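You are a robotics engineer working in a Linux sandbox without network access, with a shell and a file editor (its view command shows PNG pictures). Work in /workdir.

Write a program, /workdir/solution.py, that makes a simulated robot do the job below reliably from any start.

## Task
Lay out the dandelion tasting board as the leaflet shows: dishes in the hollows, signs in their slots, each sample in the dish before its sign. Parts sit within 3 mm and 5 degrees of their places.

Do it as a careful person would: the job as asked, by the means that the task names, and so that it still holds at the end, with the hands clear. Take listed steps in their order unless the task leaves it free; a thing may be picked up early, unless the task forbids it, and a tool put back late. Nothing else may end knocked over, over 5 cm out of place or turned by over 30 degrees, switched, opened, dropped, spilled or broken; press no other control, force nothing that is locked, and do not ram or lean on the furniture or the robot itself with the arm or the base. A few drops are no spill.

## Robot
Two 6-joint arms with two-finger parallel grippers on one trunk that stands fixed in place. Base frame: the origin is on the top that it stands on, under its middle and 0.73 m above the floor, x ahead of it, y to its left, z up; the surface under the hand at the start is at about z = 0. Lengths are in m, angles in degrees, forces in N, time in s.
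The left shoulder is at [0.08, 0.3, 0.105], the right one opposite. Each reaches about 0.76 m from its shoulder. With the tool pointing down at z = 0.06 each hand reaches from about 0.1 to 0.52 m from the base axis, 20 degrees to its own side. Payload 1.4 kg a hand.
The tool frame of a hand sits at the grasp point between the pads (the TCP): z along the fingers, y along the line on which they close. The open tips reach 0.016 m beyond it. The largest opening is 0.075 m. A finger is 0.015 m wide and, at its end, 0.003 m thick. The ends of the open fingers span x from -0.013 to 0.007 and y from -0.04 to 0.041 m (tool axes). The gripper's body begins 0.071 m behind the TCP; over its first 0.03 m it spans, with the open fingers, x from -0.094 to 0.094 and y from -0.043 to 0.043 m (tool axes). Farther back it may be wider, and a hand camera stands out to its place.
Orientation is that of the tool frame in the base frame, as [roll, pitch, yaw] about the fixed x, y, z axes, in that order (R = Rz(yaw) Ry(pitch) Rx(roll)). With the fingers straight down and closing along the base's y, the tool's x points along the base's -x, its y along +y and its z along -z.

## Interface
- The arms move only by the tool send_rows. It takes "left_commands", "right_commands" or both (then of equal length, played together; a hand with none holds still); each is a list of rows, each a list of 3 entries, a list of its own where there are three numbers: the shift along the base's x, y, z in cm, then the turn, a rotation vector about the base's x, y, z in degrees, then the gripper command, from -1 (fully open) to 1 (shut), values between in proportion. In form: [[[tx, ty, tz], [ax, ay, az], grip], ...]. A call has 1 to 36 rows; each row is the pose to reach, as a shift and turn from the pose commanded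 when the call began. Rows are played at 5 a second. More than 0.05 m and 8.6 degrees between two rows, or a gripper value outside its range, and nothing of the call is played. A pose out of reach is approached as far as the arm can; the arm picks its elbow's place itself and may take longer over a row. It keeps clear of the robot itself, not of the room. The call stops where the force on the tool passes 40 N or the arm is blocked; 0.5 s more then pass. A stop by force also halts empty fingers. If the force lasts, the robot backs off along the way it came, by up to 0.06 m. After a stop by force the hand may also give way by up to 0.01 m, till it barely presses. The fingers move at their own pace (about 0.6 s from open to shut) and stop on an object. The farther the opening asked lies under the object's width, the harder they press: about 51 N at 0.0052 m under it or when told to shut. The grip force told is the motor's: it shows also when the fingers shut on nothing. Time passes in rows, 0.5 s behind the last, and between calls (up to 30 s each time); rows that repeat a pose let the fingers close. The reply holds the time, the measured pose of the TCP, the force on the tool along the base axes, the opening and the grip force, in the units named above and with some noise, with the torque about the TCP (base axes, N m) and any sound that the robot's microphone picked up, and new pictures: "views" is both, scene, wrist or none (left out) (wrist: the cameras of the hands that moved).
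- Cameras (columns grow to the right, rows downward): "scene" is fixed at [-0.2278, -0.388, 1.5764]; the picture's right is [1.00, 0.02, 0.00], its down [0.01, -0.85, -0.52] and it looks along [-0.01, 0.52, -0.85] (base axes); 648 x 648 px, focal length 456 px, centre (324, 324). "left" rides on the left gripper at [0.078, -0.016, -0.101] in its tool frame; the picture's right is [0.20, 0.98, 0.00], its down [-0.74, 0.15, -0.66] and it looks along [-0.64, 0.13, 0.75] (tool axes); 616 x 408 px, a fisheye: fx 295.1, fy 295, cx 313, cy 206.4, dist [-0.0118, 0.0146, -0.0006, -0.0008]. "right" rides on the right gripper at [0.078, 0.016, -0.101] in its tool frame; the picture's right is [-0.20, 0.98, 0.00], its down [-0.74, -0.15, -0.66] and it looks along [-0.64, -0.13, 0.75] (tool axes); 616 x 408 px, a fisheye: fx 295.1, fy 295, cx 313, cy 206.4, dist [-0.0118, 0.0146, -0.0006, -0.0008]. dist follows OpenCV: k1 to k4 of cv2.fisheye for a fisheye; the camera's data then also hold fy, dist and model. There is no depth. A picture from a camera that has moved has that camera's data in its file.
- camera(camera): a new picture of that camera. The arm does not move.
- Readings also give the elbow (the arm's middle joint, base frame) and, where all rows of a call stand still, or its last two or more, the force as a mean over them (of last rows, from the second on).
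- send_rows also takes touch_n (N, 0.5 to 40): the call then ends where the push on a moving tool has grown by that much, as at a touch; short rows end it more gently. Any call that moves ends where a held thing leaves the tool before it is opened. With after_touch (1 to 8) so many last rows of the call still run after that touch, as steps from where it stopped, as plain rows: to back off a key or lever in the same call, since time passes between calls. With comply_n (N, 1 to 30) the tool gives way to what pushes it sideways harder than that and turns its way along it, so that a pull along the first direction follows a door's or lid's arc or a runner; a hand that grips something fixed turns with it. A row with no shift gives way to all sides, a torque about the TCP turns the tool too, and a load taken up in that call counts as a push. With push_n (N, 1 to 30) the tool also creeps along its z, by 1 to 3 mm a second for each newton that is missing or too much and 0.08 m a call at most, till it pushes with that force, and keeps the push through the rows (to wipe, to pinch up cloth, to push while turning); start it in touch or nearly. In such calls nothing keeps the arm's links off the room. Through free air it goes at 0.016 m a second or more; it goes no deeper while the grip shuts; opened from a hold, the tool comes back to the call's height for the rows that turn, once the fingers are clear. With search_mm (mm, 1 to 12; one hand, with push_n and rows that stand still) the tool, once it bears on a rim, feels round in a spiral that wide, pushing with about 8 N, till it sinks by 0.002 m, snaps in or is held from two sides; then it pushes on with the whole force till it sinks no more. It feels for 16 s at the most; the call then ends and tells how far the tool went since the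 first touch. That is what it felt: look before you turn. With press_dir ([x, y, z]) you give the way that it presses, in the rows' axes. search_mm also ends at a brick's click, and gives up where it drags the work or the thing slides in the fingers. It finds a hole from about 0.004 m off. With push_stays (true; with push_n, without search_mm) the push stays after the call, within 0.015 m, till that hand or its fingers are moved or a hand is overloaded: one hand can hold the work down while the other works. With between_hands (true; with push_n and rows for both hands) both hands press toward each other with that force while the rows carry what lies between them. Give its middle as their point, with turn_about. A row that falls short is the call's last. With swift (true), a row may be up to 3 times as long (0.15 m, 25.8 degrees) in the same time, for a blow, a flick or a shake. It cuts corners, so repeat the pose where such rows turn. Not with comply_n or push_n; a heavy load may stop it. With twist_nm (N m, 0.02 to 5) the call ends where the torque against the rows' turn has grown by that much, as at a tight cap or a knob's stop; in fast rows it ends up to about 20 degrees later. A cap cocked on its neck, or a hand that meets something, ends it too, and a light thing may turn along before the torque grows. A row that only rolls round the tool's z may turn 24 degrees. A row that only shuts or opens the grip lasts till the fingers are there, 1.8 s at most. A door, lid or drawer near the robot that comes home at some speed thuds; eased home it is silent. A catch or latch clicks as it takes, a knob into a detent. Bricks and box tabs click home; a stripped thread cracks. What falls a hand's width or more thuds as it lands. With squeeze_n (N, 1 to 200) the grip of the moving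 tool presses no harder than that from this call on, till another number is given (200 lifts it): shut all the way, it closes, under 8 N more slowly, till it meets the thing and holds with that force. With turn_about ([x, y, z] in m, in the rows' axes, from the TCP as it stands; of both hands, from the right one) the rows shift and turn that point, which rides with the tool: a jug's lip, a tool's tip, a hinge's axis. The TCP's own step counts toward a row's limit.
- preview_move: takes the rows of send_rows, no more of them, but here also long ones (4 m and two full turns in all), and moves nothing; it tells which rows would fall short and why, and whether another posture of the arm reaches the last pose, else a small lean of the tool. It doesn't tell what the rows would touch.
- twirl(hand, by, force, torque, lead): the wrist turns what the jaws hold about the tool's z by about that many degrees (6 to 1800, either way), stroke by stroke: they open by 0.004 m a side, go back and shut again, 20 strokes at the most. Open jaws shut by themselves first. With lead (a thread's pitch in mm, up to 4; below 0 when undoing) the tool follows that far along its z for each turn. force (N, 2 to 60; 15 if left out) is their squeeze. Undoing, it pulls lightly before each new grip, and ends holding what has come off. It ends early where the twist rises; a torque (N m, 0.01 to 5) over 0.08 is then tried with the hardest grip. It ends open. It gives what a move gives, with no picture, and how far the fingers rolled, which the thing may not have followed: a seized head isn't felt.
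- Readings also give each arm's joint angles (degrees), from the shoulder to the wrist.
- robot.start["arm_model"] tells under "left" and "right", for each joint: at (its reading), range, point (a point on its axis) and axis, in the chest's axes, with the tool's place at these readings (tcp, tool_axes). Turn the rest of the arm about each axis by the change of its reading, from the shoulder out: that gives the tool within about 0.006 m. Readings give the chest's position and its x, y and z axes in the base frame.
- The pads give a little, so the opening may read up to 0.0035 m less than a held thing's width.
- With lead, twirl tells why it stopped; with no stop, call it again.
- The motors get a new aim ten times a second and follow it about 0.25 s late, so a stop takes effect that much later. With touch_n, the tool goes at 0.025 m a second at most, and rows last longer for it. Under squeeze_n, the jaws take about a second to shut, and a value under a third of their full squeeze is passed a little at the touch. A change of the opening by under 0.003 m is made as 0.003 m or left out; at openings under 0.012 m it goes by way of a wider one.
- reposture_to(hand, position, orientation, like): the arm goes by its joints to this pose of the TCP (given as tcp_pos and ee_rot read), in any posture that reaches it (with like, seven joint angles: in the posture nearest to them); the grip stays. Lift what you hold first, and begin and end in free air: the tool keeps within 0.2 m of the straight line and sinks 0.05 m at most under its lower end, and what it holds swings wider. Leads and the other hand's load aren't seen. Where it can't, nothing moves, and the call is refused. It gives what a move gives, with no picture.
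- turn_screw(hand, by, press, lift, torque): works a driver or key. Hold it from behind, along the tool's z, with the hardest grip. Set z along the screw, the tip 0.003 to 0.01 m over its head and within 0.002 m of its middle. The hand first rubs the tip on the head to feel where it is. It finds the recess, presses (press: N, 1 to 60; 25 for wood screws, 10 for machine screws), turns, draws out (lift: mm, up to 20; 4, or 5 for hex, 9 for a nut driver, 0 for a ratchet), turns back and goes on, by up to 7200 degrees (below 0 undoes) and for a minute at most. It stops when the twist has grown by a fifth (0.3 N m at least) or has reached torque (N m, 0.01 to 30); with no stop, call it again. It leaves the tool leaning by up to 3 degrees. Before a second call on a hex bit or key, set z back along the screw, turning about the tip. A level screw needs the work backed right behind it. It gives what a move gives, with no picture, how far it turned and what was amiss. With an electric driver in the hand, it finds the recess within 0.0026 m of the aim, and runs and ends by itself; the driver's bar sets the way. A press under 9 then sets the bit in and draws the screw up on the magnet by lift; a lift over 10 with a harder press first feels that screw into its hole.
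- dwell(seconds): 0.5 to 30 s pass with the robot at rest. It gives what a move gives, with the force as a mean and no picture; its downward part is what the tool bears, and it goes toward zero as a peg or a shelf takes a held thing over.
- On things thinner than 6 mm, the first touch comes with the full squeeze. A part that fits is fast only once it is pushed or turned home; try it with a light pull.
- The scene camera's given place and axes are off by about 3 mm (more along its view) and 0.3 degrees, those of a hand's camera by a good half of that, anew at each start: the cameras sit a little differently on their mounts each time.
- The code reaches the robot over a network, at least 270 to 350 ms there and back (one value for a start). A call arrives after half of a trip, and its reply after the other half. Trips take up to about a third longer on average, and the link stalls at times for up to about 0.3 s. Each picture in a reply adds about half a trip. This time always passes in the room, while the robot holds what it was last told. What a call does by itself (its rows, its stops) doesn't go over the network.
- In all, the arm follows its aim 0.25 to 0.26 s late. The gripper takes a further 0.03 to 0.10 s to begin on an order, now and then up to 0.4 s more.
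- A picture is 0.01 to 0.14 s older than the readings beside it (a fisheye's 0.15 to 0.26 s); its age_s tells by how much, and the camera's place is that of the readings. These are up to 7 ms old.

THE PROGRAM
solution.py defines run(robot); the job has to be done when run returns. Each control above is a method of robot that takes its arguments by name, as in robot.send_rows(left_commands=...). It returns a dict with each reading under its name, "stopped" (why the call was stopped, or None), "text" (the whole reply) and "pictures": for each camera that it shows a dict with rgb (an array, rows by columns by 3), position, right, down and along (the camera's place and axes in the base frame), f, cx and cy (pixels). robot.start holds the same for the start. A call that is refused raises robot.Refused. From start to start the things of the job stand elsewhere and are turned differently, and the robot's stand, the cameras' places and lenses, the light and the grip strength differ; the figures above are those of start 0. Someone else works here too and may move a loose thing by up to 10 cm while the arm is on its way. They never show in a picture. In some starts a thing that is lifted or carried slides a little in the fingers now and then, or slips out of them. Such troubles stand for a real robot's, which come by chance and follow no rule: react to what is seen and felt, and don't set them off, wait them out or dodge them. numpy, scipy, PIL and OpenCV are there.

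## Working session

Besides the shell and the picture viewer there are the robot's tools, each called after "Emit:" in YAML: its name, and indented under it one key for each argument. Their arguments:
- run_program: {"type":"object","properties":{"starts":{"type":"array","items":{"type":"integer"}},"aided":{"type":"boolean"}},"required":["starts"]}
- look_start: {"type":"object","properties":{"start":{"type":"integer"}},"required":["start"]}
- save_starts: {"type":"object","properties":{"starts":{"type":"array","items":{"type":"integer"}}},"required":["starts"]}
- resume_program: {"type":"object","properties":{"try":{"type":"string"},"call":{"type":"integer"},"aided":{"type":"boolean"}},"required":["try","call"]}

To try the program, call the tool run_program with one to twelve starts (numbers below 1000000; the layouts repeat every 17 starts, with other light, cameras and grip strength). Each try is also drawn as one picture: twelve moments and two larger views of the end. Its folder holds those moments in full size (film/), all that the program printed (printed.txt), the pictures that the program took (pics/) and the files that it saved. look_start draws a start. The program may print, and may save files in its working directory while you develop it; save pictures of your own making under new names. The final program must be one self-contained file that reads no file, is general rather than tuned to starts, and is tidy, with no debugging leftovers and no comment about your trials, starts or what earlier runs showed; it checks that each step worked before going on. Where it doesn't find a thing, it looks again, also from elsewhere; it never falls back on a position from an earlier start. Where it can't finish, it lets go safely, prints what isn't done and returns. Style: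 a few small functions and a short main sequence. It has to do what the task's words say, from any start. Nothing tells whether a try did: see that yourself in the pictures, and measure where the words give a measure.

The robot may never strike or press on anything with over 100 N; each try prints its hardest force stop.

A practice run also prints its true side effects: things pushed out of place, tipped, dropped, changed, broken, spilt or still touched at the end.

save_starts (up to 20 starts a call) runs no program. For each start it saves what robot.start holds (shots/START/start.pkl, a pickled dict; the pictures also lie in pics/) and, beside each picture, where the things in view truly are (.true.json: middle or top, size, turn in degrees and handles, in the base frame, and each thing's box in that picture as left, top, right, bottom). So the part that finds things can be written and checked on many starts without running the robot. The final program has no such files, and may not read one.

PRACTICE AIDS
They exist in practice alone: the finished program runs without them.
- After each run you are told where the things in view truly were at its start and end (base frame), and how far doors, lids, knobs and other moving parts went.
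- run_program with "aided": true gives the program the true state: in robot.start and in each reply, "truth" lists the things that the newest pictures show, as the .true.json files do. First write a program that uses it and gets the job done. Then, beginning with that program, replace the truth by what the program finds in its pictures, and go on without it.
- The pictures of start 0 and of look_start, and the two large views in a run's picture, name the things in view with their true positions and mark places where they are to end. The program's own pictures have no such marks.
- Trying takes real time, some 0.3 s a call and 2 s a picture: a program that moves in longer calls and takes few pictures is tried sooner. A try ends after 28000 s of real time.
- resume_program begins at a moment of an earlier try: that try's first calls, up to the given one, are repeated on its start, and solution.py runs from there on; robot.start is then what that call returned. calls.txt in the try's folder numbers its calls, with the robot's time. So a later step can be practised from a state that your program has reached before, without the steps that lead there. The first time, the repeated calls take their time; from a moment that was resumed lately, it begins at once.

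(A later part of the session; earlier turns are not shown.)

```bash
cd /workdir/dev; cat p1.py; cat p3.py
```

```text
"""Lay out the dandelion tasting board with the left arm and the camera on its wrist.

Lengths are in metres and poses are 4x4 matrices. The world frame lies on the table.
A thing's own frame lies under its middle, with x pointing away from the robot once
the thing is in its place.
"""
import collections
import contextlib
import copy
import functools
import itertools

import cv2
import numpy as np
from scipy.ndimage import gaussian_filter1d
from scipy.optimize import least_squares
from scipy.spatial import ConvexHull
from scipy.spatial.transform import Rotation

inv, norm, rad = np.linalg.inv, np.linalg.norm, np.radians
MM = 0.001


class Trouble(Exception):
    """A step did not work out; the table has to be looked over again."""


# ---------------------------------------------------------------- poses

def shift(x=0.0, y=0.0, z=0.0):
    pose = np.eye(4)
    pose[:3, 3] = x, y, z
    return pose


def turn(axis, angle):
    """Turn about the x, y or z axis (0, 1, 2) by an angle in radians."""
    pose, i, j = np.eye(4), (axis + 1) % 3, (axis + 2) % 3
    pose[i, i] = pose[j, j] = np.cos(angle)
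    pose[j, i], pose[i, j] = np.sin(angle), -np.sin(angle)
    return pose


def placed(x, y, z=0.0, yaw=0.0):
    return shift(x, y, z) @ turn(2, rad(yaw))


def pointing(tilt=0.0, lean=0.0):
    """Fingers down and closing along y, their tips tilted ahead and leaning to the left."""
    return turn(0, rad(lean)) @ turn(1, np.pi - rad(tilt))


def to_pose(step):
    pose = shift(*step[:3])
    pose[:3, :3] = cv2.Rodrigues(np.array(step[3:6], float))[0]
    return pose


def to_step(pose):
    return np.r_[pose[:3, 3], Rotation.from_matrix(pose[:3, :3]).as_rotvec()]


def apply(pose, points):
    return np.asarray(points) @ pose[:3, :3].T + pose[:3, 3]


def heading(pose):
    return np.degrees(np.arctan2(pose[1, 0], pose[0, 0]))


def level(pose, z=0.0):
    return placed(*pose[:2, 3], z, heading(pose))


def apart(a, b):
    """Distance and angle (degrees) between two poses."""
    step = to_step(inv(a) @ b)
    return norm(step[:3]), np.degrees(norm(step[3:]))


def squared(pose, axis, pivot=(0, 0, 0)):
    """The pose turned a little about a pivot, so that the nearest of its own axes lies along this axis."""
    own = np.argmax(np.abs(pose[axis, :3]))
    turned = to_pose([0, 0, 0, *np.cross(pose[:3, own] * np.sign(pose[axis, own]), np.eye(3)[axis])])
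    return shift(*pivot) @ turned @ inv(shift(*pivot)) @ pose


def between(a, b, share):
    turned = to_pose(share * to_step(inv(a) @ b))
    return shift(*(share * (b - a)[:3, 3])) @ a @ shift(*-turned[:3, 3]) @ turned


# ---------------------------------------------------------------- arm

BASE = np.array([0.06, 0.3, 0.105])
SHOULDER, UPPER_ARM, FOREARM, WRIST = 0.02, 0.264, (-0.06, 0, 0.245), 0.0741
HAND = np.array([0.044, 0, 0.1661])
LOWEST, HIGHEST = rad([-140, -83, 27, -83, 8, -112]), rad([165, 113, 170, 83, 172, 112])
WIDEST = 0.075
BACKLASH = rad(0.18)
SHAKE = rad([1, 1, -1, 1, 1, -1])  # turns every joint, yet hardly moves the fingertips


def forward(q):
    """Tool pose for six joint angles."""
    return (shift(*BASE) @ turn(2, -q[0]) @ shift(SHOULDER) @ turn(1, q[1]) @ shift(z=UPPER_ARM)
            @ turn(1, q[2]) @ shift(*FOREARM) @ turn(1, q[3]) @ shift(z=WRIST)
            @ turn(0, np.pi / 2 - q[4]) @ turn(2, -q[5]) @ shift(*HAND))


def inverse(pose):
    """Joint angles for a tool pose; the elbow comes out straight where the pose is too far."""
    wrist = pose[:3, 3] - pose[:3, :3] @ HAND - BASE
    azimuth = np.arctan2(wrist[1], wrist[0])
    m = turn(2, -azimuth) @ pose
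    pitch = np.arctan2(m[0, 2], m[2, 2]) % (2 * np.pi)
    out = np.hypot(wrist[0], wrist[1]) - SHOULDER - WRIST * np.sin(pitch)
    up = wrist[2] - WRIST * np.cos(pitch)
    lower, crook = norm(FOREARM), np.arctan2(-FOREARM[0], FOREARM[2])
    bend = np.arccos(np.clip((out**2 + up**2 - UPPER_ARM**2 - lower**2) / (2 * UPPER_ARM * lower), -1, 1))
    lift = np.arctan2(out, up) - np.arctan2(lower * np.sin(bend), UPPER_ARM + lower * np.cos(bend))
    return np.array([-azimuth, lift, bend + crook, pitch - lift - bend - crook,
                     np.pi / 2 + np.arcsin(np.clip(m[1, 2], -1, 1)), -np.arctan2(m[1, 0], m[1, 1])])


def row_count(a, b):
    """How many rows it takes from one set of joint angles to another."""
    distance, angle = apart(forward(a), forward(b))
    return int(max(distance / 0.04, angle / 7)) + 1


def tool_reading(reply):
    pose = shift(*reply['left_tcp_pos'])
    pose[:3, :3] = Rotation.from_euler('xyz', reply['left_ee_rot'], degrees=True).as_matrix()
    return pose


class Arm:
    """The left arm. It takes true poses: its calibration turns them into joint readings."""

    def __init__(self, robot):
        self.robot, self.reply = robot, robot.start
        view = robot.start['pictures']['left']
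        camera = shift(*view['position'])
        camera[:3, :3] = Rotation.from_matrix(np.c_[view['right'], view['down'], view['along']]).as_matrix()
        self.given_mount = inv(tool_reading(self.reply)) @ camera
        self.aim = self.sent = self.first_joints = self.joints()
        self.sag = np.zeros(6)  # how far each joint has to be told beyond its aim
        self.gap, self.squeeze, self.slack = WIDEST, 20, 0.0
        self.set_errors(np.zeros(18))

    def set_errors(self, errors):
        """Errors of the six joint readings, of the arm's stand and of the camera's mount."""
        self.errors, self.offsets = errors, errors[:6]
        drift = forward(self.first_joints) - forward(self.first_joints + self.offsets)
        self.stand = to_pose(errors[6:12]) @ shift(*drift[:3, 3])
        self.from_world = inv(self.stand)
        self.mount = to_pose(errors[12:]) @ self.given_mount

    def joints(self):
        return inverse(tool_reading(self.reply))

    def opening(self):
        return self.reply['left_opening']

    def pose_at(self, q):
        return self.stand @ forward(q + self.offsets)

    def joints_for(self, pose):
        return inverse(self.from_world @ pose) - self.offsets

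    def true_joints(self):
        return self.joints() + [self.slack, 0, 0, 0, 0, 0]

    def pose(self):
        return self.pose_at(self.true_joints())

    def reaches(self, pose, spare=0.0):
        q = self.joints_for(pose)
        return bool(np.all(q > LOWEST + rad(spare)) and np.all(q < HIGHEST - rad(spare)))

    def rows(self, path):
        """Joint angles as rows for the robot."""
        origin, grip = forward(self.sent), float(np.clip(1 - 2 * self.gap / WIDEST, -1, 1))
        return [[(100 * (pose - origin)[:3, 3]).tolist(), np.degrees(to_step(pose @ inv(origin))[3:]).tolist(), grip]
                for pose in map(forward, path)]

    def allows(self, poses, gap):
        """Whether the robot's check against its own body lets the hand, so far open, go through these poses."""
        if gap != self.gap:
            self.grip(gap)
        path = [self.joints_for(pose) for pose in poses]
        rows = self.rows(list(np.linspace(self.aim, path[0], 7)[1:]) + path[1:])
        return 'fall short' not in self.robot.preview_move(left_commands=rows)['text']

    def play(self, path, view=False):
        """Move through a list of joint angles."""
        stops = [self.sent] + [np.clip(q + self.sag, LOWEST - rad(1), HIGHEST + rad(1)) for q in path]
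        orders = np.vstack([np.linspace(a, b, row_count(a, b) + 1)[1:] for a, b in zip(stops, stops[1:])])
        swung = [step for step in np.diff(stops, axis=0)[:, 0] if abs(step) > 2 * BACKLASH]
        self.slack = -BACKLASH * np.sign(swung[-1]) if swung else self.slack
        while len(orders):
            chunk, orders = orders[:36], orders[36:]
            shown = 'wrist' if view and not len(orders) else 'none'
            try:
                self.reply = self.robot.send_rows(left_commands=self.rows(chunk), views=shown, squeeze_n=self.squeeze)
            except self.robot.Refused as refusal:
                raise Trouble(refusal) from refusal
            self.sent = chunk[-1]
            if self.reply['stopped']:
                self.aim = self.sent = self.joints()
                raise Trouble(self.reply['stopped'])
            if 'out of reach' in self.reply['text']:
                self.aim, self.sent = self.joints(), self.joints() + self.sag
                raise Trouble('the arm is in its own way')
        self.aim = path[-1]

    def rows_along(self, course, pace):
        """Joint angles along course(0..1), easing in and out, about `pace` apart at most."""
        poses = [forward(course(share)) for share in np.linspace(0, 1, 9)]
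        steps = np.array([apart(a, b) for a, b in zip(poses, poses[1:])])
        count = int(8 * np.pi / 2 * max(steps[:, 0].max() / pace, steps[:, 1].max() / 6)) + 1
        return [course(0.5 - 0.5 * np.cos(np.pi * k / count)) for k in range(1, count + 1)]

    def line_to(self, goal, pace):
        if not self.reaches(goal, -1):
            raise Trouble('the arm does not reach that far')
        start = self.pose_at(self.aim)
        return self.rows_along(lambda share: self.joints_for(between(start, goal, share)), pace)

    def slide(self, goal, pace=0.012):
        """Go to a pose along a straight line."""
        self.play(self.line_to(goal, pace))

    def swing(self, *goals):
        """Go through poses by the joints, and take a picture at the last."""
        stops = [self.aim] + [self.joints_for(goal) for goal in goals]
        path = [q for a, b in zip(stops, stops[1:]) for q in self.rows_along(lambda share: a + share * (b - a), 0.03)]
        self.play(path + stops[-1:] * 8, view=True)
        return Picture(self)

    def settle(self, goal, learn=0.6, pace=0.012):
        """Slide to a pose, shake off the joints' friction and take a picture.

        The share `learn` of what the joints then lack is made up for in later moves. A share
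        under 1 is for moves that may end on something, and is kept from making the arm press.
        """
        path = self.line_to(goal, pace)
        self.play(path + [path[-1] + SHAKE * k / 10 * (-1)**k for k in range(10, -1, -1)] + path[-1:], view=True)
        most = rad(2.5 if learn == 1 else 0.25)
        self.sag = np.clip(self.sag + np.clip(learn * (self.aim - self.joints()), -most, most), -rad(2.5), rad(2.5))
        self.slack = 0.0
        return Picture(self)

    def held_up(self):
        """How far the hand has stayed above its aim."""
        return (self.pose() - self.pose_at(self.aim))[2, 3]

    def grip(self, gap, squeeze=20):
        self.gap, self.squeeze = gap, squeeze
        self.play([self.aim] * 6)

    def look(self):
        self.play([self.aim], view=True)
        return Picture(self)


# ---------------------------------------------------------------- grasps and ways

# width, squeeze (N) and tips (their height on it): how a part is held; depth: how far it sinks into
# its place; rest: its height before it is moved; period: the turn that leaves it unchanged;
# spares (mm of opening), offsets (mm along it) and tilts: the grasps to choose from, best first;
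# topple: how far a fall may turn it about its axes.
Kind = collections.namedtuple('Kind', 'width squeeze tips depth rest period spares offsets tilts topple')
SAMPLE_TILTS = (0, 10, -8, 20, -20, 35, -35)
KINDS = {
    'dish': Kind(0.052, 25, 0.011, 0.006, 0, 180, (20, 10), (0, -15, -30), (0, 10, 20, 30, 37, 44), (15, 12, 8)),
    'sign': Kind(0.046, 45, 0.047, 0.016, 0.006, 180, (8,), (1,), (20, 10, 26, 32, 38, 43, 48), (70, 70, 70)),
    'sprig': Kind(0.030, 4, 0.007, 0.018, 0, 360, (20, 10, 4), (3, 15), SAMPLE_TILTS, (1, 12, 8)),
    'lettuce': Kind(0.034, 4, 0.010, 0.018, 0, 360, (20, 10, 3), (2, 14, -14), SAMPLE_TILTS, (1, 12, 8)),
    'root': Kind(0.019, 5, 0.006, 0.018, 0, 360, (22, 12), (-3, 12, -16), SAMPLE_TILTS, (1, 12, 8)),
    'bloom': Kind(0.037, 4, 0.006, 0.018, 0, 30, (20, 10), (0,), SAMPLE_TILTS, (12, 12, 1)),
}
Grasp = collections.namedtuple('Grasp', 'tool width gap tilt cost square')
CLEAR = 0.032  # straight rise that frees the fingers of a part, or a part of its place
TIPS = shift(z=-FINGER[0][0] * MM)
BODY = np.r_[grid(range(-100, 11, 14), range(-48, 49, 16), [-65]), grid((-100, 10), (-48, 0, 48), [-101]),
             grid([94], range(-42, 11, 13), [-87]), grid([108], range(-42, 11, 13), [-104])]
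STAND = [grid((-72, 72), (-72, 72), (0, 100)), np.r_[ring(68, 68, 0, 67), ring(68, 68, 135, 67), ring(9, 9, 200)]]
ROBOT = [Thing('mast', Shape(None, [grid((-45, 45), (-45, 45), (0, 600))]), np.eye(4)),
         Thing('shoulder', Shape(None, STAND), shift(*BASE[:2]))]
HOLDER = Shape(None, [grid((-45, 45), (-55, 55), (0, 20))])
LEAFLET = Shape(None, [np.r_[grid((100, 300), (-270, 270), [0]), grid((235, 300), (-270, 270), [266])]])


def fallen_sign(part, pose):
    return part.kind is KINDS['sign'] and pose[2, 2] < 0.9


def askew(part, pose):
    """Whether a part with this pose lies otherwise than level at one of its usual heights."""
    return pose[2, 2] < 0.993 or min(abs(pose[2, 3] - z) for z in (part.kind.rest, part.place[2, 3])) > 6 * MM


def flattened(part, pose):
    """A sign that seems to lie nearly flat does lie flat, and no lower than on the table."""
    if not fallen_sign(part, pose) or abs(pose[2, 0]) < 0.98:
        return pose
    middle = apply(pose, part.shape.middle)
    return shift(z=max(3 * MM - middle[2], 0)) @ squared(pose, 2, middle)


def usual_grasps(kind):
    """The steeper and the more central a grasp, the cheaper it is. Square ones suit the part's place."""
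    flips = (0, 180) if kind.period == 360 else (0,)
    leans = (0,) if kind is KINDS['sign'] else (0, 12, -12)
    for flip, offset, tilt, lean, spare in itertools.product(flips, kind.offsets, kind.tilts, leans, kind.spares):
        tool = placed(0, 0, kind.tips, flip) @ shift(offset * MM) @ pointing(tilt, lean) @ TIPS
        slant = abs(tilt - kind.tilts[0])
        cost = slant + abs(offset - kind.offsets[0]) / 3 + 3 * abs(lean) + kind.spares[0] - spare
        yield Grasp(tool, kind.width, kind.width + spare * MM, tilt, cost, lean == 0 and slant < 29)


def rescue_grasps(kind):
    """Grasps on a fallen sign from all round: by its side edges, down to its far face, and by its faces."""
    for tilt in range(-175, 180, 15):
        corner = max(np.sign(tilt) * np.cos(rad(tilt)) * np.array([11.5, -7]))
        tool = shift(np.sign(tilt) * (2.5 - corner) * MM, 0, 0.058 if abs(tilt) < 90 else 0.048) @ pointing(tilt) @ TIPS
        for spare in (14, 7):
            yield Grasp(tool, kind.width, kind.width + spare * MM, tilt, 14 - spare, tilt == 50)
        yield Grasp(placed(0, 0, 0.051, 90) @ pointing(tilt) @ TIPS, 6 * MM, 22 * MM, tilt, 10, False)


def grasps_of(part):
    """The numbered grasps on a part, dearer where they have not worked before."""
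    grasps = rescue_grasps(part.kind) if fallen_sign(part, part.pose) else usual_grasps(part.kind)
    return {key: g._replace(cost=g.cost + 9 * part.tried.count(g.tilt)) for key, g in enumerate(grasps)}


@functools.lru_cache
def gripper_points(*gaps):
    """Points on the hand at these openings, and on the way that its fingertips take between them."""
    blades = [finger(side, gap, FINGER) for side in (-1, 1) for gap in gaps]
    tips = [finger(side, gap, FINGER[:1]) for side in (-1, 1) for gap in np.linspace(gaps[0], gaps[-1], 10)]
    return np.vstack([BODY] + [dots(b[:-4], b[4:], 6 * MM)[0] for b in blades] + blades + tips)


def clearance(points, obstacles):
    """The least distance of points from the table and from other things; negative inside them."""
    least = points[:, 2].min()
    for thing in obstacles:
        local = apply(inv(thing.pose), points)
        if np.maximum(thing.shape.low - local, local - thing.shape.high).max(1).min() < 0.03:
            for part in thing.shape.parts:
                least = min(least, (local @ part.equations[:, :3].T + part.equations[:, 3]).max(1).min())
    return least


def usable(arm, kind, pose, grasps, obstacles, release=False):
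    """For each grasp that the arm can reach without a collision: (cost, the part's frame)."""
    found = {}
    for key, grasp in grasps.items():
        gaps = [grasp.width + 3 * MM] if release else [grasp.gap, grasp.width]
        for angle in range(0, 360, kind.period):
            frame = pose @ turn(2, rad(angle))
            tool = frame @ grasp.tool
            if arm.reaches(tool, 2) and arm.reaches(shift(z=CLEAR) @ tool, 2):
                room = clearance(apply(tool, gripper_points(*gaps)), obstacles)
                elbow, roll = np.degrees(arm.joints_for(tool)[[2, 5]])
                cost = grasp.cost + 8 * max(4 - room / MM, 0) + 2 * max(45 - elbow, 0) + abs(roll) / 15
                cost += 25 * sum(not arm.reaches(shift(z=CLEAR) @ inward(tool, -more * MM)) for more in (4, 8))
                if room > -1.2 * MM and cost < found.get(key, [np.inf])[0]:
                    found[key] = cost, frame
    return found


def footprint(corners):
    return around(ring(*corners.max(0)[:2] / MM, 16), 0.01)[0]


def attitudes(part):
    """Ways to set a part on the table. A fallen sign is laid flat, or let go at a slant so that it ends flat."""
    if part.kind is not KINDS['sign']:
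        return [np.eye(4)]
    slants = [turn(0, rad(roll)) @ turn(1, rad(pitch)) @ shift(z=-0.032)
              for roll, pitch in ((0, 90), (0, 50), (0, 130), (55, 90), (-55, 90))]
    return [shift(z=-apply(slant, part.shape.corners)[:, 2].min()) @ slant for slant in slants]


def free_spots(part, obstacles):
    """Poses on the bare table near the robot, the nearest to the part first."""
    spots = [placed(*BASE[:2], 0, azimuth) @ placed(radius, 0, 0, yaw) for radius in np.arange(0.17, 0.42, 0.03)
             for azimuth in np.arange(-70, 71, 1.7 / radius) for yaw in range(0, 360, 20)]
    body = footprint(apply(attitudes(part)[0], part.shape.corners))
    for spot in sorted(spots, key=lambda spot: norm((spot - part.pose)[:2, 3])):
        if clearance(apply(spot, body), obstacles) > 0.015:
            yield spot


def pairs(starts, ends):
    """(cost, key, frame at the end) of the grasps that suit both ends of a move, the cheapest first."""
    return sorted((starts[key][0] + ends[key][0], key, ends[key][1]) for key in starts if key in ends)


def stopovers(arm, part, picks, puts, grasps, obstacles):
    """For free spots, the nearest first: the cost, the ways to set the part down and the way to take it on."""
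    firsts, seconds = ({key: grasps[key] for key in keys} for keys in (picks, puts))
    rests = attitudes(part)
    for spot in free_spots(part, obstacles):
        ups = usable(arm, part.kind, spot @ rests[0], seconds, obstacles)
        tries = (usable(arm, part.kind, spot @ rest, firsts, obstacles, release=True) for rest in rests if ups)
        downs = pairs(picks, next(filter(None, tries), {}))
        if downs:
            cost, key, frame = pairs(puts, ups)[0]
            yield downs[0][0] + cost, downs, (grasps[key], frame)


def detours(arm, part, picks, puts, grasps, obstacles):
    """Moves to free spots from which another grasp takes the part to its place, near and cheap ones first."""
    if picks and puts and (part.kind is not KINDS['sign'] or fallen_sign(part, part.pose)):
        spots = stopovers(arm, part, picks, puts, grasps, obstacles)
        for _ in range(5):
            for _, downs, onward in sorted(itertools.islice(spots, 25), key=lambda spot: spot[0]):
                if picks and allowed(arm, *onward):
                    yield from downs[:4]


def above(arm, tool, rise):
    """The tool raised, and drawn toward the robot as far as its reach demands."""
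    for back, less in sorted(itertools.product(np.arange(0, 0.1, 0.01), repeat=2), key=lambda p: p[0] + 2.5 * p[1]):
        raised = shift(z=max(rise - less, CLEAR)) @ inward(tool, back)
        if arm.reaches(raised):
            return raised
    return tool


def inward(tool, distance):
    way = BASE[:2] - tool[:2, 3]
    return shift(*(distance * way / norm(way))) @ tool


def allowed(arm, grasp, frame):
    """Whether the robot lets the hand come down to a grasp, with a little to spare toward its own body."""
    tool = inward(frame @ grasp.tool, 3 * MM)
    way = [above(arm, tool, 0.06)] + [shift(z=z) @ tool for z in np.linspace(CLEAR, -2 * MM, 8)]
    return arm.allows(way, grasp.gap)


def plan(arm, part, start, goal, obstacles):
    """A grasp, the part's frame at the start, and where to take it: to the goal, or to a spot to regrasp it."""
    grasps = grasps_of(part)
    picks = usable(arm, part.kind, start, grasps, obstacles)
    puts = usable(arm, part.kind, goal, {key: g for key, g in grasps.items() if g.square}, obstacles, release=True)
    for _, key, target in itertools.chain(pairs(picks, puts), detours(arm, part, picks, puts, grasps, obstacles)):
        if key in picks and not allowed(arm, grasps[key], picks[key][1]):
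            del picks[key]
        if key in picks and allowed(arm, grasps[key], target):
            return grasps[key], picks[key][1], target
    raise Trouble(f'no grasp takes the {part.name} to its place')


def drawn_in(arm, tool):
    """The same turn of the arm and of the wrist, with the hand high up and close to the robot."""
    q = arm.joints_for(tool)
    q[1:5] = arm.joints_for(shift(BASE[0] + 0.25, BASE[1], 0.175) @ pointing(12))[1:5]
    return arm.pose_at(q)


def travel(arm, goal, obstacles, load):
    """Go by the shortest of a few ways on which the hand and its load keep clear of everything."""
    here = arm.pose_at(arm.aim)
    points = np.r_[gripper_points(round(max(arm.gap, arm.opening()), 3)), load]
    first, last = drawn_in(arm, here), drawn_in(arm, goal)

    def badness(way):
        stops = [arm.joints_for(pose) for pose in [here] + way]
        course = [a + share * (b - a) for a, b in zip(stops, stops[1:])
                  for share in np.arange(0, 1, 0.06 / (np.abs(b - a)[:5].max() + 0.3 * abs(b - a)[5] + 0.06))]
        room = np.array([clearance(apply(arm.pose_at(q), points), obstacles) for q in course]) / MM
        return np.sum(np.maximum(12 - room, 0)**2) + 20 * len(way)

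    return arm.swing(*min([[goal], [first, goal], [last, goal], [first, last, goal]], key=badness))
```

```bash
cd /workdir/dev; cat dbg.py; cat lg.py; cat evl.py; python3 lg.py 029_start233 150 200
```

```text
# ================= development harness (not part of the final program)
import pickle, sys, time, traceback
EV=[]; CALLS=[0]; TR={}; SH={id(BOARD):'board',id(DISH):'dish',id(FINGERS):'fingers',**{id(v):k+' sign' for k,v in SIGNS.items()},**{id(v):k for k,v in SAMPLES.items()}}
TN={'tasting board':'board','tasting dish':'dish','root sign':'root sign','flower sign':'bloom sign','leaf sign':'sprig sign','lettuce sign':'lettuce sign','lettuce heart':'lettuce','root stick':'root','dandelion leaf sprig':'sprig','dandelion bloom':'bloom'}
def ev(kind,**k): EV.append(dict(kind=kind,call=CALLS[0],**k))
class Spy:
    def __init__(s,r): s.r=r; s.start=r.start; s.Refused=r.Refused
    def __getattr__(s,n):
        def call(**k):
            r=getattr(s.r,n)(**k); CALLS[0]+=1
            ev('call',pic='left' in (r.get('pictures') or {}),reply={a:b for a,b in r.items() if a not in('pictures','truth')},n=len(k.get('left_commands',())),who=[f.name for f in traceback.extract_stack(limit=7)[:-1]])
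            return r
        return call
_pi=Picture.__init__
def _pinit(s,arm):
    _pi(s,arm); s.id=CALLS[0]; ev('pic',view={**s.view,'rgb':None},n=CALLS[0]-(RESUME[1] if RESUME else 0),q=s.joints,opening=arm.opening(),truth=arm.reply.get('truth'))
Picture.__init__=_pinit
_fit=fit
def fit(picture,shape,pose,spread,others=(),*a,**k):
    f=_fit(picture,shape,pose,spread,others,*a,**k)
    ev('fit',pic=max(p.id for p in picture),npics=len(picture),shape=SH.get(id(shape)),start=pose,pose=f.pose,support=f.support,count=f.count,spread=spread,args=a,kw=k,others=[(SH.get(id(o.shape),o.name),o.pose) for o in others],who=sys._getframe(1).f_code.co_name)
    return f
_reach=Arm.settle
def _r(s,goal,*a,**k):
    out=_reach(s,goal,*a,**k); ev('reach',miss=(s.pose()-goal)[:3,3],goal=goal,who=sys._getframe(1).f_code.co_name,sag=s.sag); return out
Arm.settle=_r
_print=print
def print(*a): ev('print',text=' '.join(map(str,a))); _print(f'[{CALLS[0]}]',*a)
BENCH=[]; _bi=Bench.__init__
def _binit(s,arm): _bi(s,arm); BENCH.append(s)
Bench.__init__=_binit
def snapshot(b): return dict(errors=b.arm.errors,first=b.arm.first_joints,mount=b.arm.given_mount,board=b.board.pose,holder=b.holder.pose,parts=[p.pose for p in b.parts],signs=[p.name for p in b.signs],arm={k:getattr(b.arm,k) for k in ('aim','sent','sag','gap','slack','squeeze')})
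_lay=lay
def lay(b,part,*a,**k):
    ev('lay',name=part.name,state=snapshot(b))
    if ONLY and not ONLY(b,part): return True
    return _lay(b,part,*a,**k)
def report(truth):
    T=[(TN[t['name']],t) for t in truth if t['name'] in TN]; b=[t for n,t in T if n=='board'][0]; B=placed(*b['centre'][:2],0,b['yaw']+90); o=[]
    for n,t in sorted(T,key=lambda a:(a[0]!='dish','sign' not in a[0],a[1]['centre'][1])):
        if n=='board': continue
        p=apply(inv(B),t['centre'])*1000; y=min(ROWS.values(),key=lambda y:abs(y*1000-p[1])) if n=='dish' else ROWS[n.split()[0]]
        a=t['yaw']-b['yaw']-(90 if n in SAMPLES else 0); per=180 if n=='dish' else 360
        d=p[:2]-[1000*(SLOT_X if 'sign' in n else HOLLOW_X),y*1000]
        o.append(f"{n[:3]}{'S' if 'sign' in n else ''}"+('--' if norm(d)>60 else f"({d[0]:.1f},{d[1]:.1f},z{t['foot_top_z'][0]*1000:.0f},{(a+per/2)%per-per/2:.0f}d,t{t['tilt']})"))
    _print(' '.join(o))
ONLY=None; RESUME=None; DROP=(); PLAN={}; DROPPED=set()
_play=Arm.play
def play(s,path,view=False):
    b=BENCH[0] if BENCH else None; who=[f.name for f in traceback.extract_stack(limit=8)]
    if b and b.load and b.load.name in PLAN and 'carry_to' in who and PLAN[b.load.name][0] in who:
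        f=PLAN.pop(b.load.name)[1]; rest=path[:-8] if view else path; k=int(f*(len(rest)-1))
        if k>30: _play(s,rest[:k-20]); rest=rest[k-20:]; k=20
        rows=s.rows([q+s.sag for q in (rest+rest[-1:]*4)[:k+4]]); g=max(-1,1-2*(s.opening()+.008)/WIDEST)
        for r in rows[k:k+3]: r[2]=g
        s.reply=s.robot.send_rows(left_commands=rows,views='none',squeeze_n=s.squeeze); s.sent=(rest+rest[-1:]*4)[k+3]+s.sag; s.aim=s.sent-s.sag
        _play(s,[s.aim]*5)
        raise Trouble('INJECTED drop of '+b.load.name)
    return _play(s,path,view)
Arm.play=play
_run=run
def run(robot):
    spy=Spy(robot); t0=time.process_time()
    rng=np.random.default_rng(int(robot.start['pictures']['left']['rgb'].sum()))
    for kind in DROP:
        name=list(ROWS)[rng.integers(4)]; PLAN[{'dish':'dish for the %s','sign':'%s sign','sample':'%s'}[kind]%name]=('rise',rng.uniform(.6,1)) if rng.random()<.15 else ('travel',rng.uniform(.1,.95))
    DROPPED.update(PLAN); _print(PLAN and list(PLAN))
    if RESUME:
        old=pickle.load(open(f'/workdir/runs/{RESUME[0]}/ev.pkl','rb'))['ev']; st=[e for e in old if e['kind']=='lay' and e['call']==RESUME[1]][0]['state']; CALLS[0]=RESUME[1]
        def survey(b,twist):
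            a=b.arm; a.first_joints,a.given_mount=st['first'],st['mount']; a.__dict__.update(st['arm']); a.set_errors(st['errors']); b.board.pose=st['board']; b.holder.pose=st['holder']; b.signs.sort(key=lambda s:st['signs'].index(s.name))
            for p,q in zip(b.parts,st['parts']): p.pose=q
            return True
        Bench.survey=survey
    try: _run(spy)
    except Exception: _print(traceback.format_exc()[-900:])
    r=robot.send_rows(right_commands=[[[0,0,0],[0,0,0],-1]],views='both')
    for e in EV:
        for t in e.get('truth') or ():
            if t['name']!='tasting dish': TR[t['name']]=t
    if 'truth' in r:
        names={t['name'] for t in r['truth']}; report(list(r['truth'])+[t for n,t in TR.items() if n not in names])
    pickle.dump(dict(ev=EV,state=snapshot(BENCH[0]),end=r.get('truth')),open('ev.pkl','wb'))
    _print('calls',CALLS[0],'pics',sum(e['kind']=='pic' for e in EV),'cpu %.0f'%(time.process_time()-t0))
exec(open('/workdir/dev/evl.py').read())
def brief(R,lo,hi,keep=('refit','slid')):
    L={}
    for e in R.ev:
        c=e['call']
        if not lo<=c<=hi: continue
        k=e['kind']; o=L.setdefault(c,[])
        if k=='call':
            r=e['reply']; w=[x for x in e['who'] if x not in('play','_r','call','run','lay','attempt','travel','swing','settle','slide')]
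            o.append('/'.join(w[-2:]))
            if 'left_opening' in r: o.append('op%.1f'%(r['left_opening']*1000)+(' g%.0f'%r['left_grip_force'] if r['left_grip_force']>1 else '')+(' F%.0f'%norm(r['left_wrist_force']) if norm(r['left_wrist_force'])>3.5 else '')+(' STOP' if r['stopped'] else '')+(' SHORT' if 'out of reach' in r['text'] else '')+(' HEARD' if 'heard' in r['text'] or 'sound' in r['text'] else ''))
        if k=='reach': o.append('miss%s z%.0f'%(str((e['miss']*1000).round(1)).replace('  ',' '),e['goal'][2,3]*1000)+(' sag%.1f'%np.degrees(np.abs(e['sag']).max()) if np.abs(e['sag']).max()>rad(1.2) else ''))
        if k=='print': o.append('PRINT '+e['text'][:60])
        if k=='lay': o.append('LAY '+e['name'])
        if k=='fit' and e['who'] in keep and e['pic']==c and sum('<' in x for x in o)<1:
            t=R.truth(c,e['shape'],e['pose']); x=''
            if t:
                m=apply(e['pose'],(0,0,SHP[e['shape']].high[2]/2)); x='e%s y%.0f t%s/%.0f'%(str(((m-t['centre'])*1000).round().astype(int)).replace('  ',' '),(heading(e['pose'])-t['yaw']-(0 if e['shape'] in SAMPLES else 90)+180)%360-180,t.get('tilt'),np.degrees(np.arccos(min(1,e['pose'][2,2]))))
            o.append('<%.2f %s>'%(e['support'],x))
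    for c,o in L.items(): print(c,*o)
if __name__=='__main__':
    R=Run(sys.argv[1]); a=[int(v) for v in sys.argv[2:]]
    for lo,hi in zip(a[::2],a[1::2]): brief(R,lo,hi); print()
exec(open('/workdir/dev/ev.py').read().replace("__name__=='__main__'","0"))
150 find/go op74.9 <0.97 e[ 6 16 0] y2 t0/1>
151 allows/grip op54.4
152 allowed/allows
153 allowed/allows
154 take_hold/go op54.4 <0.99 e[ 8 16 3] y2 t0/2>
155 move/take_hold op54.4 miss[-0.5 -0.4 -1.1] z99 <0.95 e[ 7 16 2] y1 t0/2>
156 move/take_hold op54.4 miss[ 1.1 -0.8 3.8] z67 <0.86 e[ 6 16 3] y2 t0/1>
157 move/take_hold op54.4 miss[1.7 0.4 0.4] z67 <0.82 e[ 6 16 3] y2 t0/1>
158 move/take_hold op54.4 miss[-0.  0.1 1.4] z67 <0.81 e[ 8 16 3] y1 t0/1>
159 take_hold/grip op45.0 g41
160 take_hold/look op45.0 g41
161 carry_to/rise op45.0 g41
162 carry_to/rise op45.0 g40
163 carry_to/go op45.0 g41
164 carry_to/go op45.0 g40 <0.82 e[ 6 15 2] y1 t1/4>
165 move/carry_to op45.0 g41 miss[ 0.8 -0.2 2.1] z98 <0.82 e[ 7 15 1] y1 t3/1>
166 sinks/hover op45.0 g41 miss[0.1 0.5 0.5] z91 <0.90 e[ 3 14 2] y2 t2/1>
167 sinks/hover op45.0 g41 miss[ 0.1 -0.4 -1. ] z91 <0.91 e[ 4 15 1] y2 t1/0>
168 <genexpr>/sinks op45.0 g41 F4 miss[ 9.7 -2.6 17.8] z68
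169 sinks/hover op45.0 g41 miss[-0.2 0.7 -0.2] z91 <0.95 e[ 3 15 1] y2 t2/1>
170 sinks/hover op45.0 g41 miss[ 0.1 -0.2 0. ] z90 <0.81 e[ 7 16 2] y1 t1/0>
171 sinks/hover op45.0 g41 miss[ 0.5 -0.2 0.8] z91 <0.81 e[ 6 15 2] y1 t1/0>
172 sinks/hover op45.0 g41 miss[ 0.4 -0.2 0.5] z90 <0.80 e[ 7 15 1] y1 t1/0>
173 <genexpr>/sinks op45.0 g41 miss[ 9.7 -2.1 18. ] z68
174 sinks/hover op45.0 g41 miss[-0.5 -0.  0.1] z91 <0.91 e[ 3 15 1] y2 t2/1>
175 sinks/hover op45.0 g41 miss[ 0.5 -0.6 0.1] z90 <0.80 e[ 7 15 1] y1 t1/0>
176 sinks/hover op45.0 g41 miss[ 0.3 0.1 -0.3] z90 <0.92 e[ 3 15 1] y2 t1/0>
177 sinks/hover op45.0 g41 miss[0.8 0.2 0.4] z90 <0.81 e[ 7 15 2] y2 t1/0>
178 <genexpr>/sinks op45.0 g41 F7 miss[ 6.4 0.1 17.1] z68
179 sinks/hover op45.0 g41 miss[-0.2 0.7 -0.5] z91 <0.90 e[ 5 15 1] y1 t9/2>
180 sinks/hover op45.0 g40 miss[-1.3 -0.3 -0.5] z90 <0.96 e[ 5 14 1] y2 t7/0>
181 sinks/hover op45.0 g42 miss[-0.1 -0.1 0. ] z90 <0.94 e[ 5 15 2] y1 t7/0>
182 <genexpr>/sinks op45.0 g40 F7 miss[ 4.3 0.8 15.8] z68
183 sinks/hover op45.0 g41 miss[ 0.4 -0.1 -0.1] z91 <0.95 e[ 6 15 1] y1 t14/2>
184 sinks/hover op45.0 g41 miss[0.6 0.3 0.3] z89 <0.91 e[ 7 16 1] y2 t12/0>
185 <genexpr>/sinks op45.0 g41 F7 miss[ 5.9 -1.5 17.4] z67
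186 sinks/hover op45.0 g41 miss[-0.8 0.2 -0. ] z91 <0.93 e[ 5 16 1] y2 t16/3>
187 sinks/hover op45.0 g41 miss[-0.1 -0.9 -0.3] z89 <0.81 e[ 6 15 1] y1 t13/2>
188 sinks/hover op45.0 g41 miss[ 0.1 0. -0.1] z89 <0.93 e[ 7 15 1] y2 t10/2>
189 sinks/hover op45.0 g40 miss[-0.1 0.1 0.1] z89 <0.87 e[ 5 15 1] y1 t13/1>
190 <genexpr>/sinks op45.0 g41 F6 miss[ 5.4 0.4 15.9] z67
191 sinks/hover op45.0 g41 miss[ 0.3 -0.1 0.5] z91 <0.88 e[ 8 15 0] y1 t22/6>
192 sinks/hover op45.0 g41 miss[0.8 0.3 0.3] z88 <0.92 e[ 9 16 1] y0 t17/0>
193 <genexpr>/sinks op45.0 g41 F6 miss[ 6. -0.5 16.2] z66 PRINT Trying again: the bloom sign does not go in
194 carry_to/rise op45.0 g41
195 carry_to/rise op45.0 g41
196 carry_to/go op45.0 g41
197 carry_to/go op45.0 g41 <0.93 e[ 9 17 1] y1 t24/9>
198 put_back/carry_to op45.0 g41 miss[-1.3 -0.3 -1. ] z93 <0.92 e[ 9 16 2] y0 t16/1>
199 sinks/hover op45.0 g41 miss[ 0.4 0.9 -0.2] z87 <0.95 e[ 8 16 2] y0 t17/0>
200 <genexpr>/sinks op45.0 g41 miss[ 3.7 -1.6 13.8] z65
```

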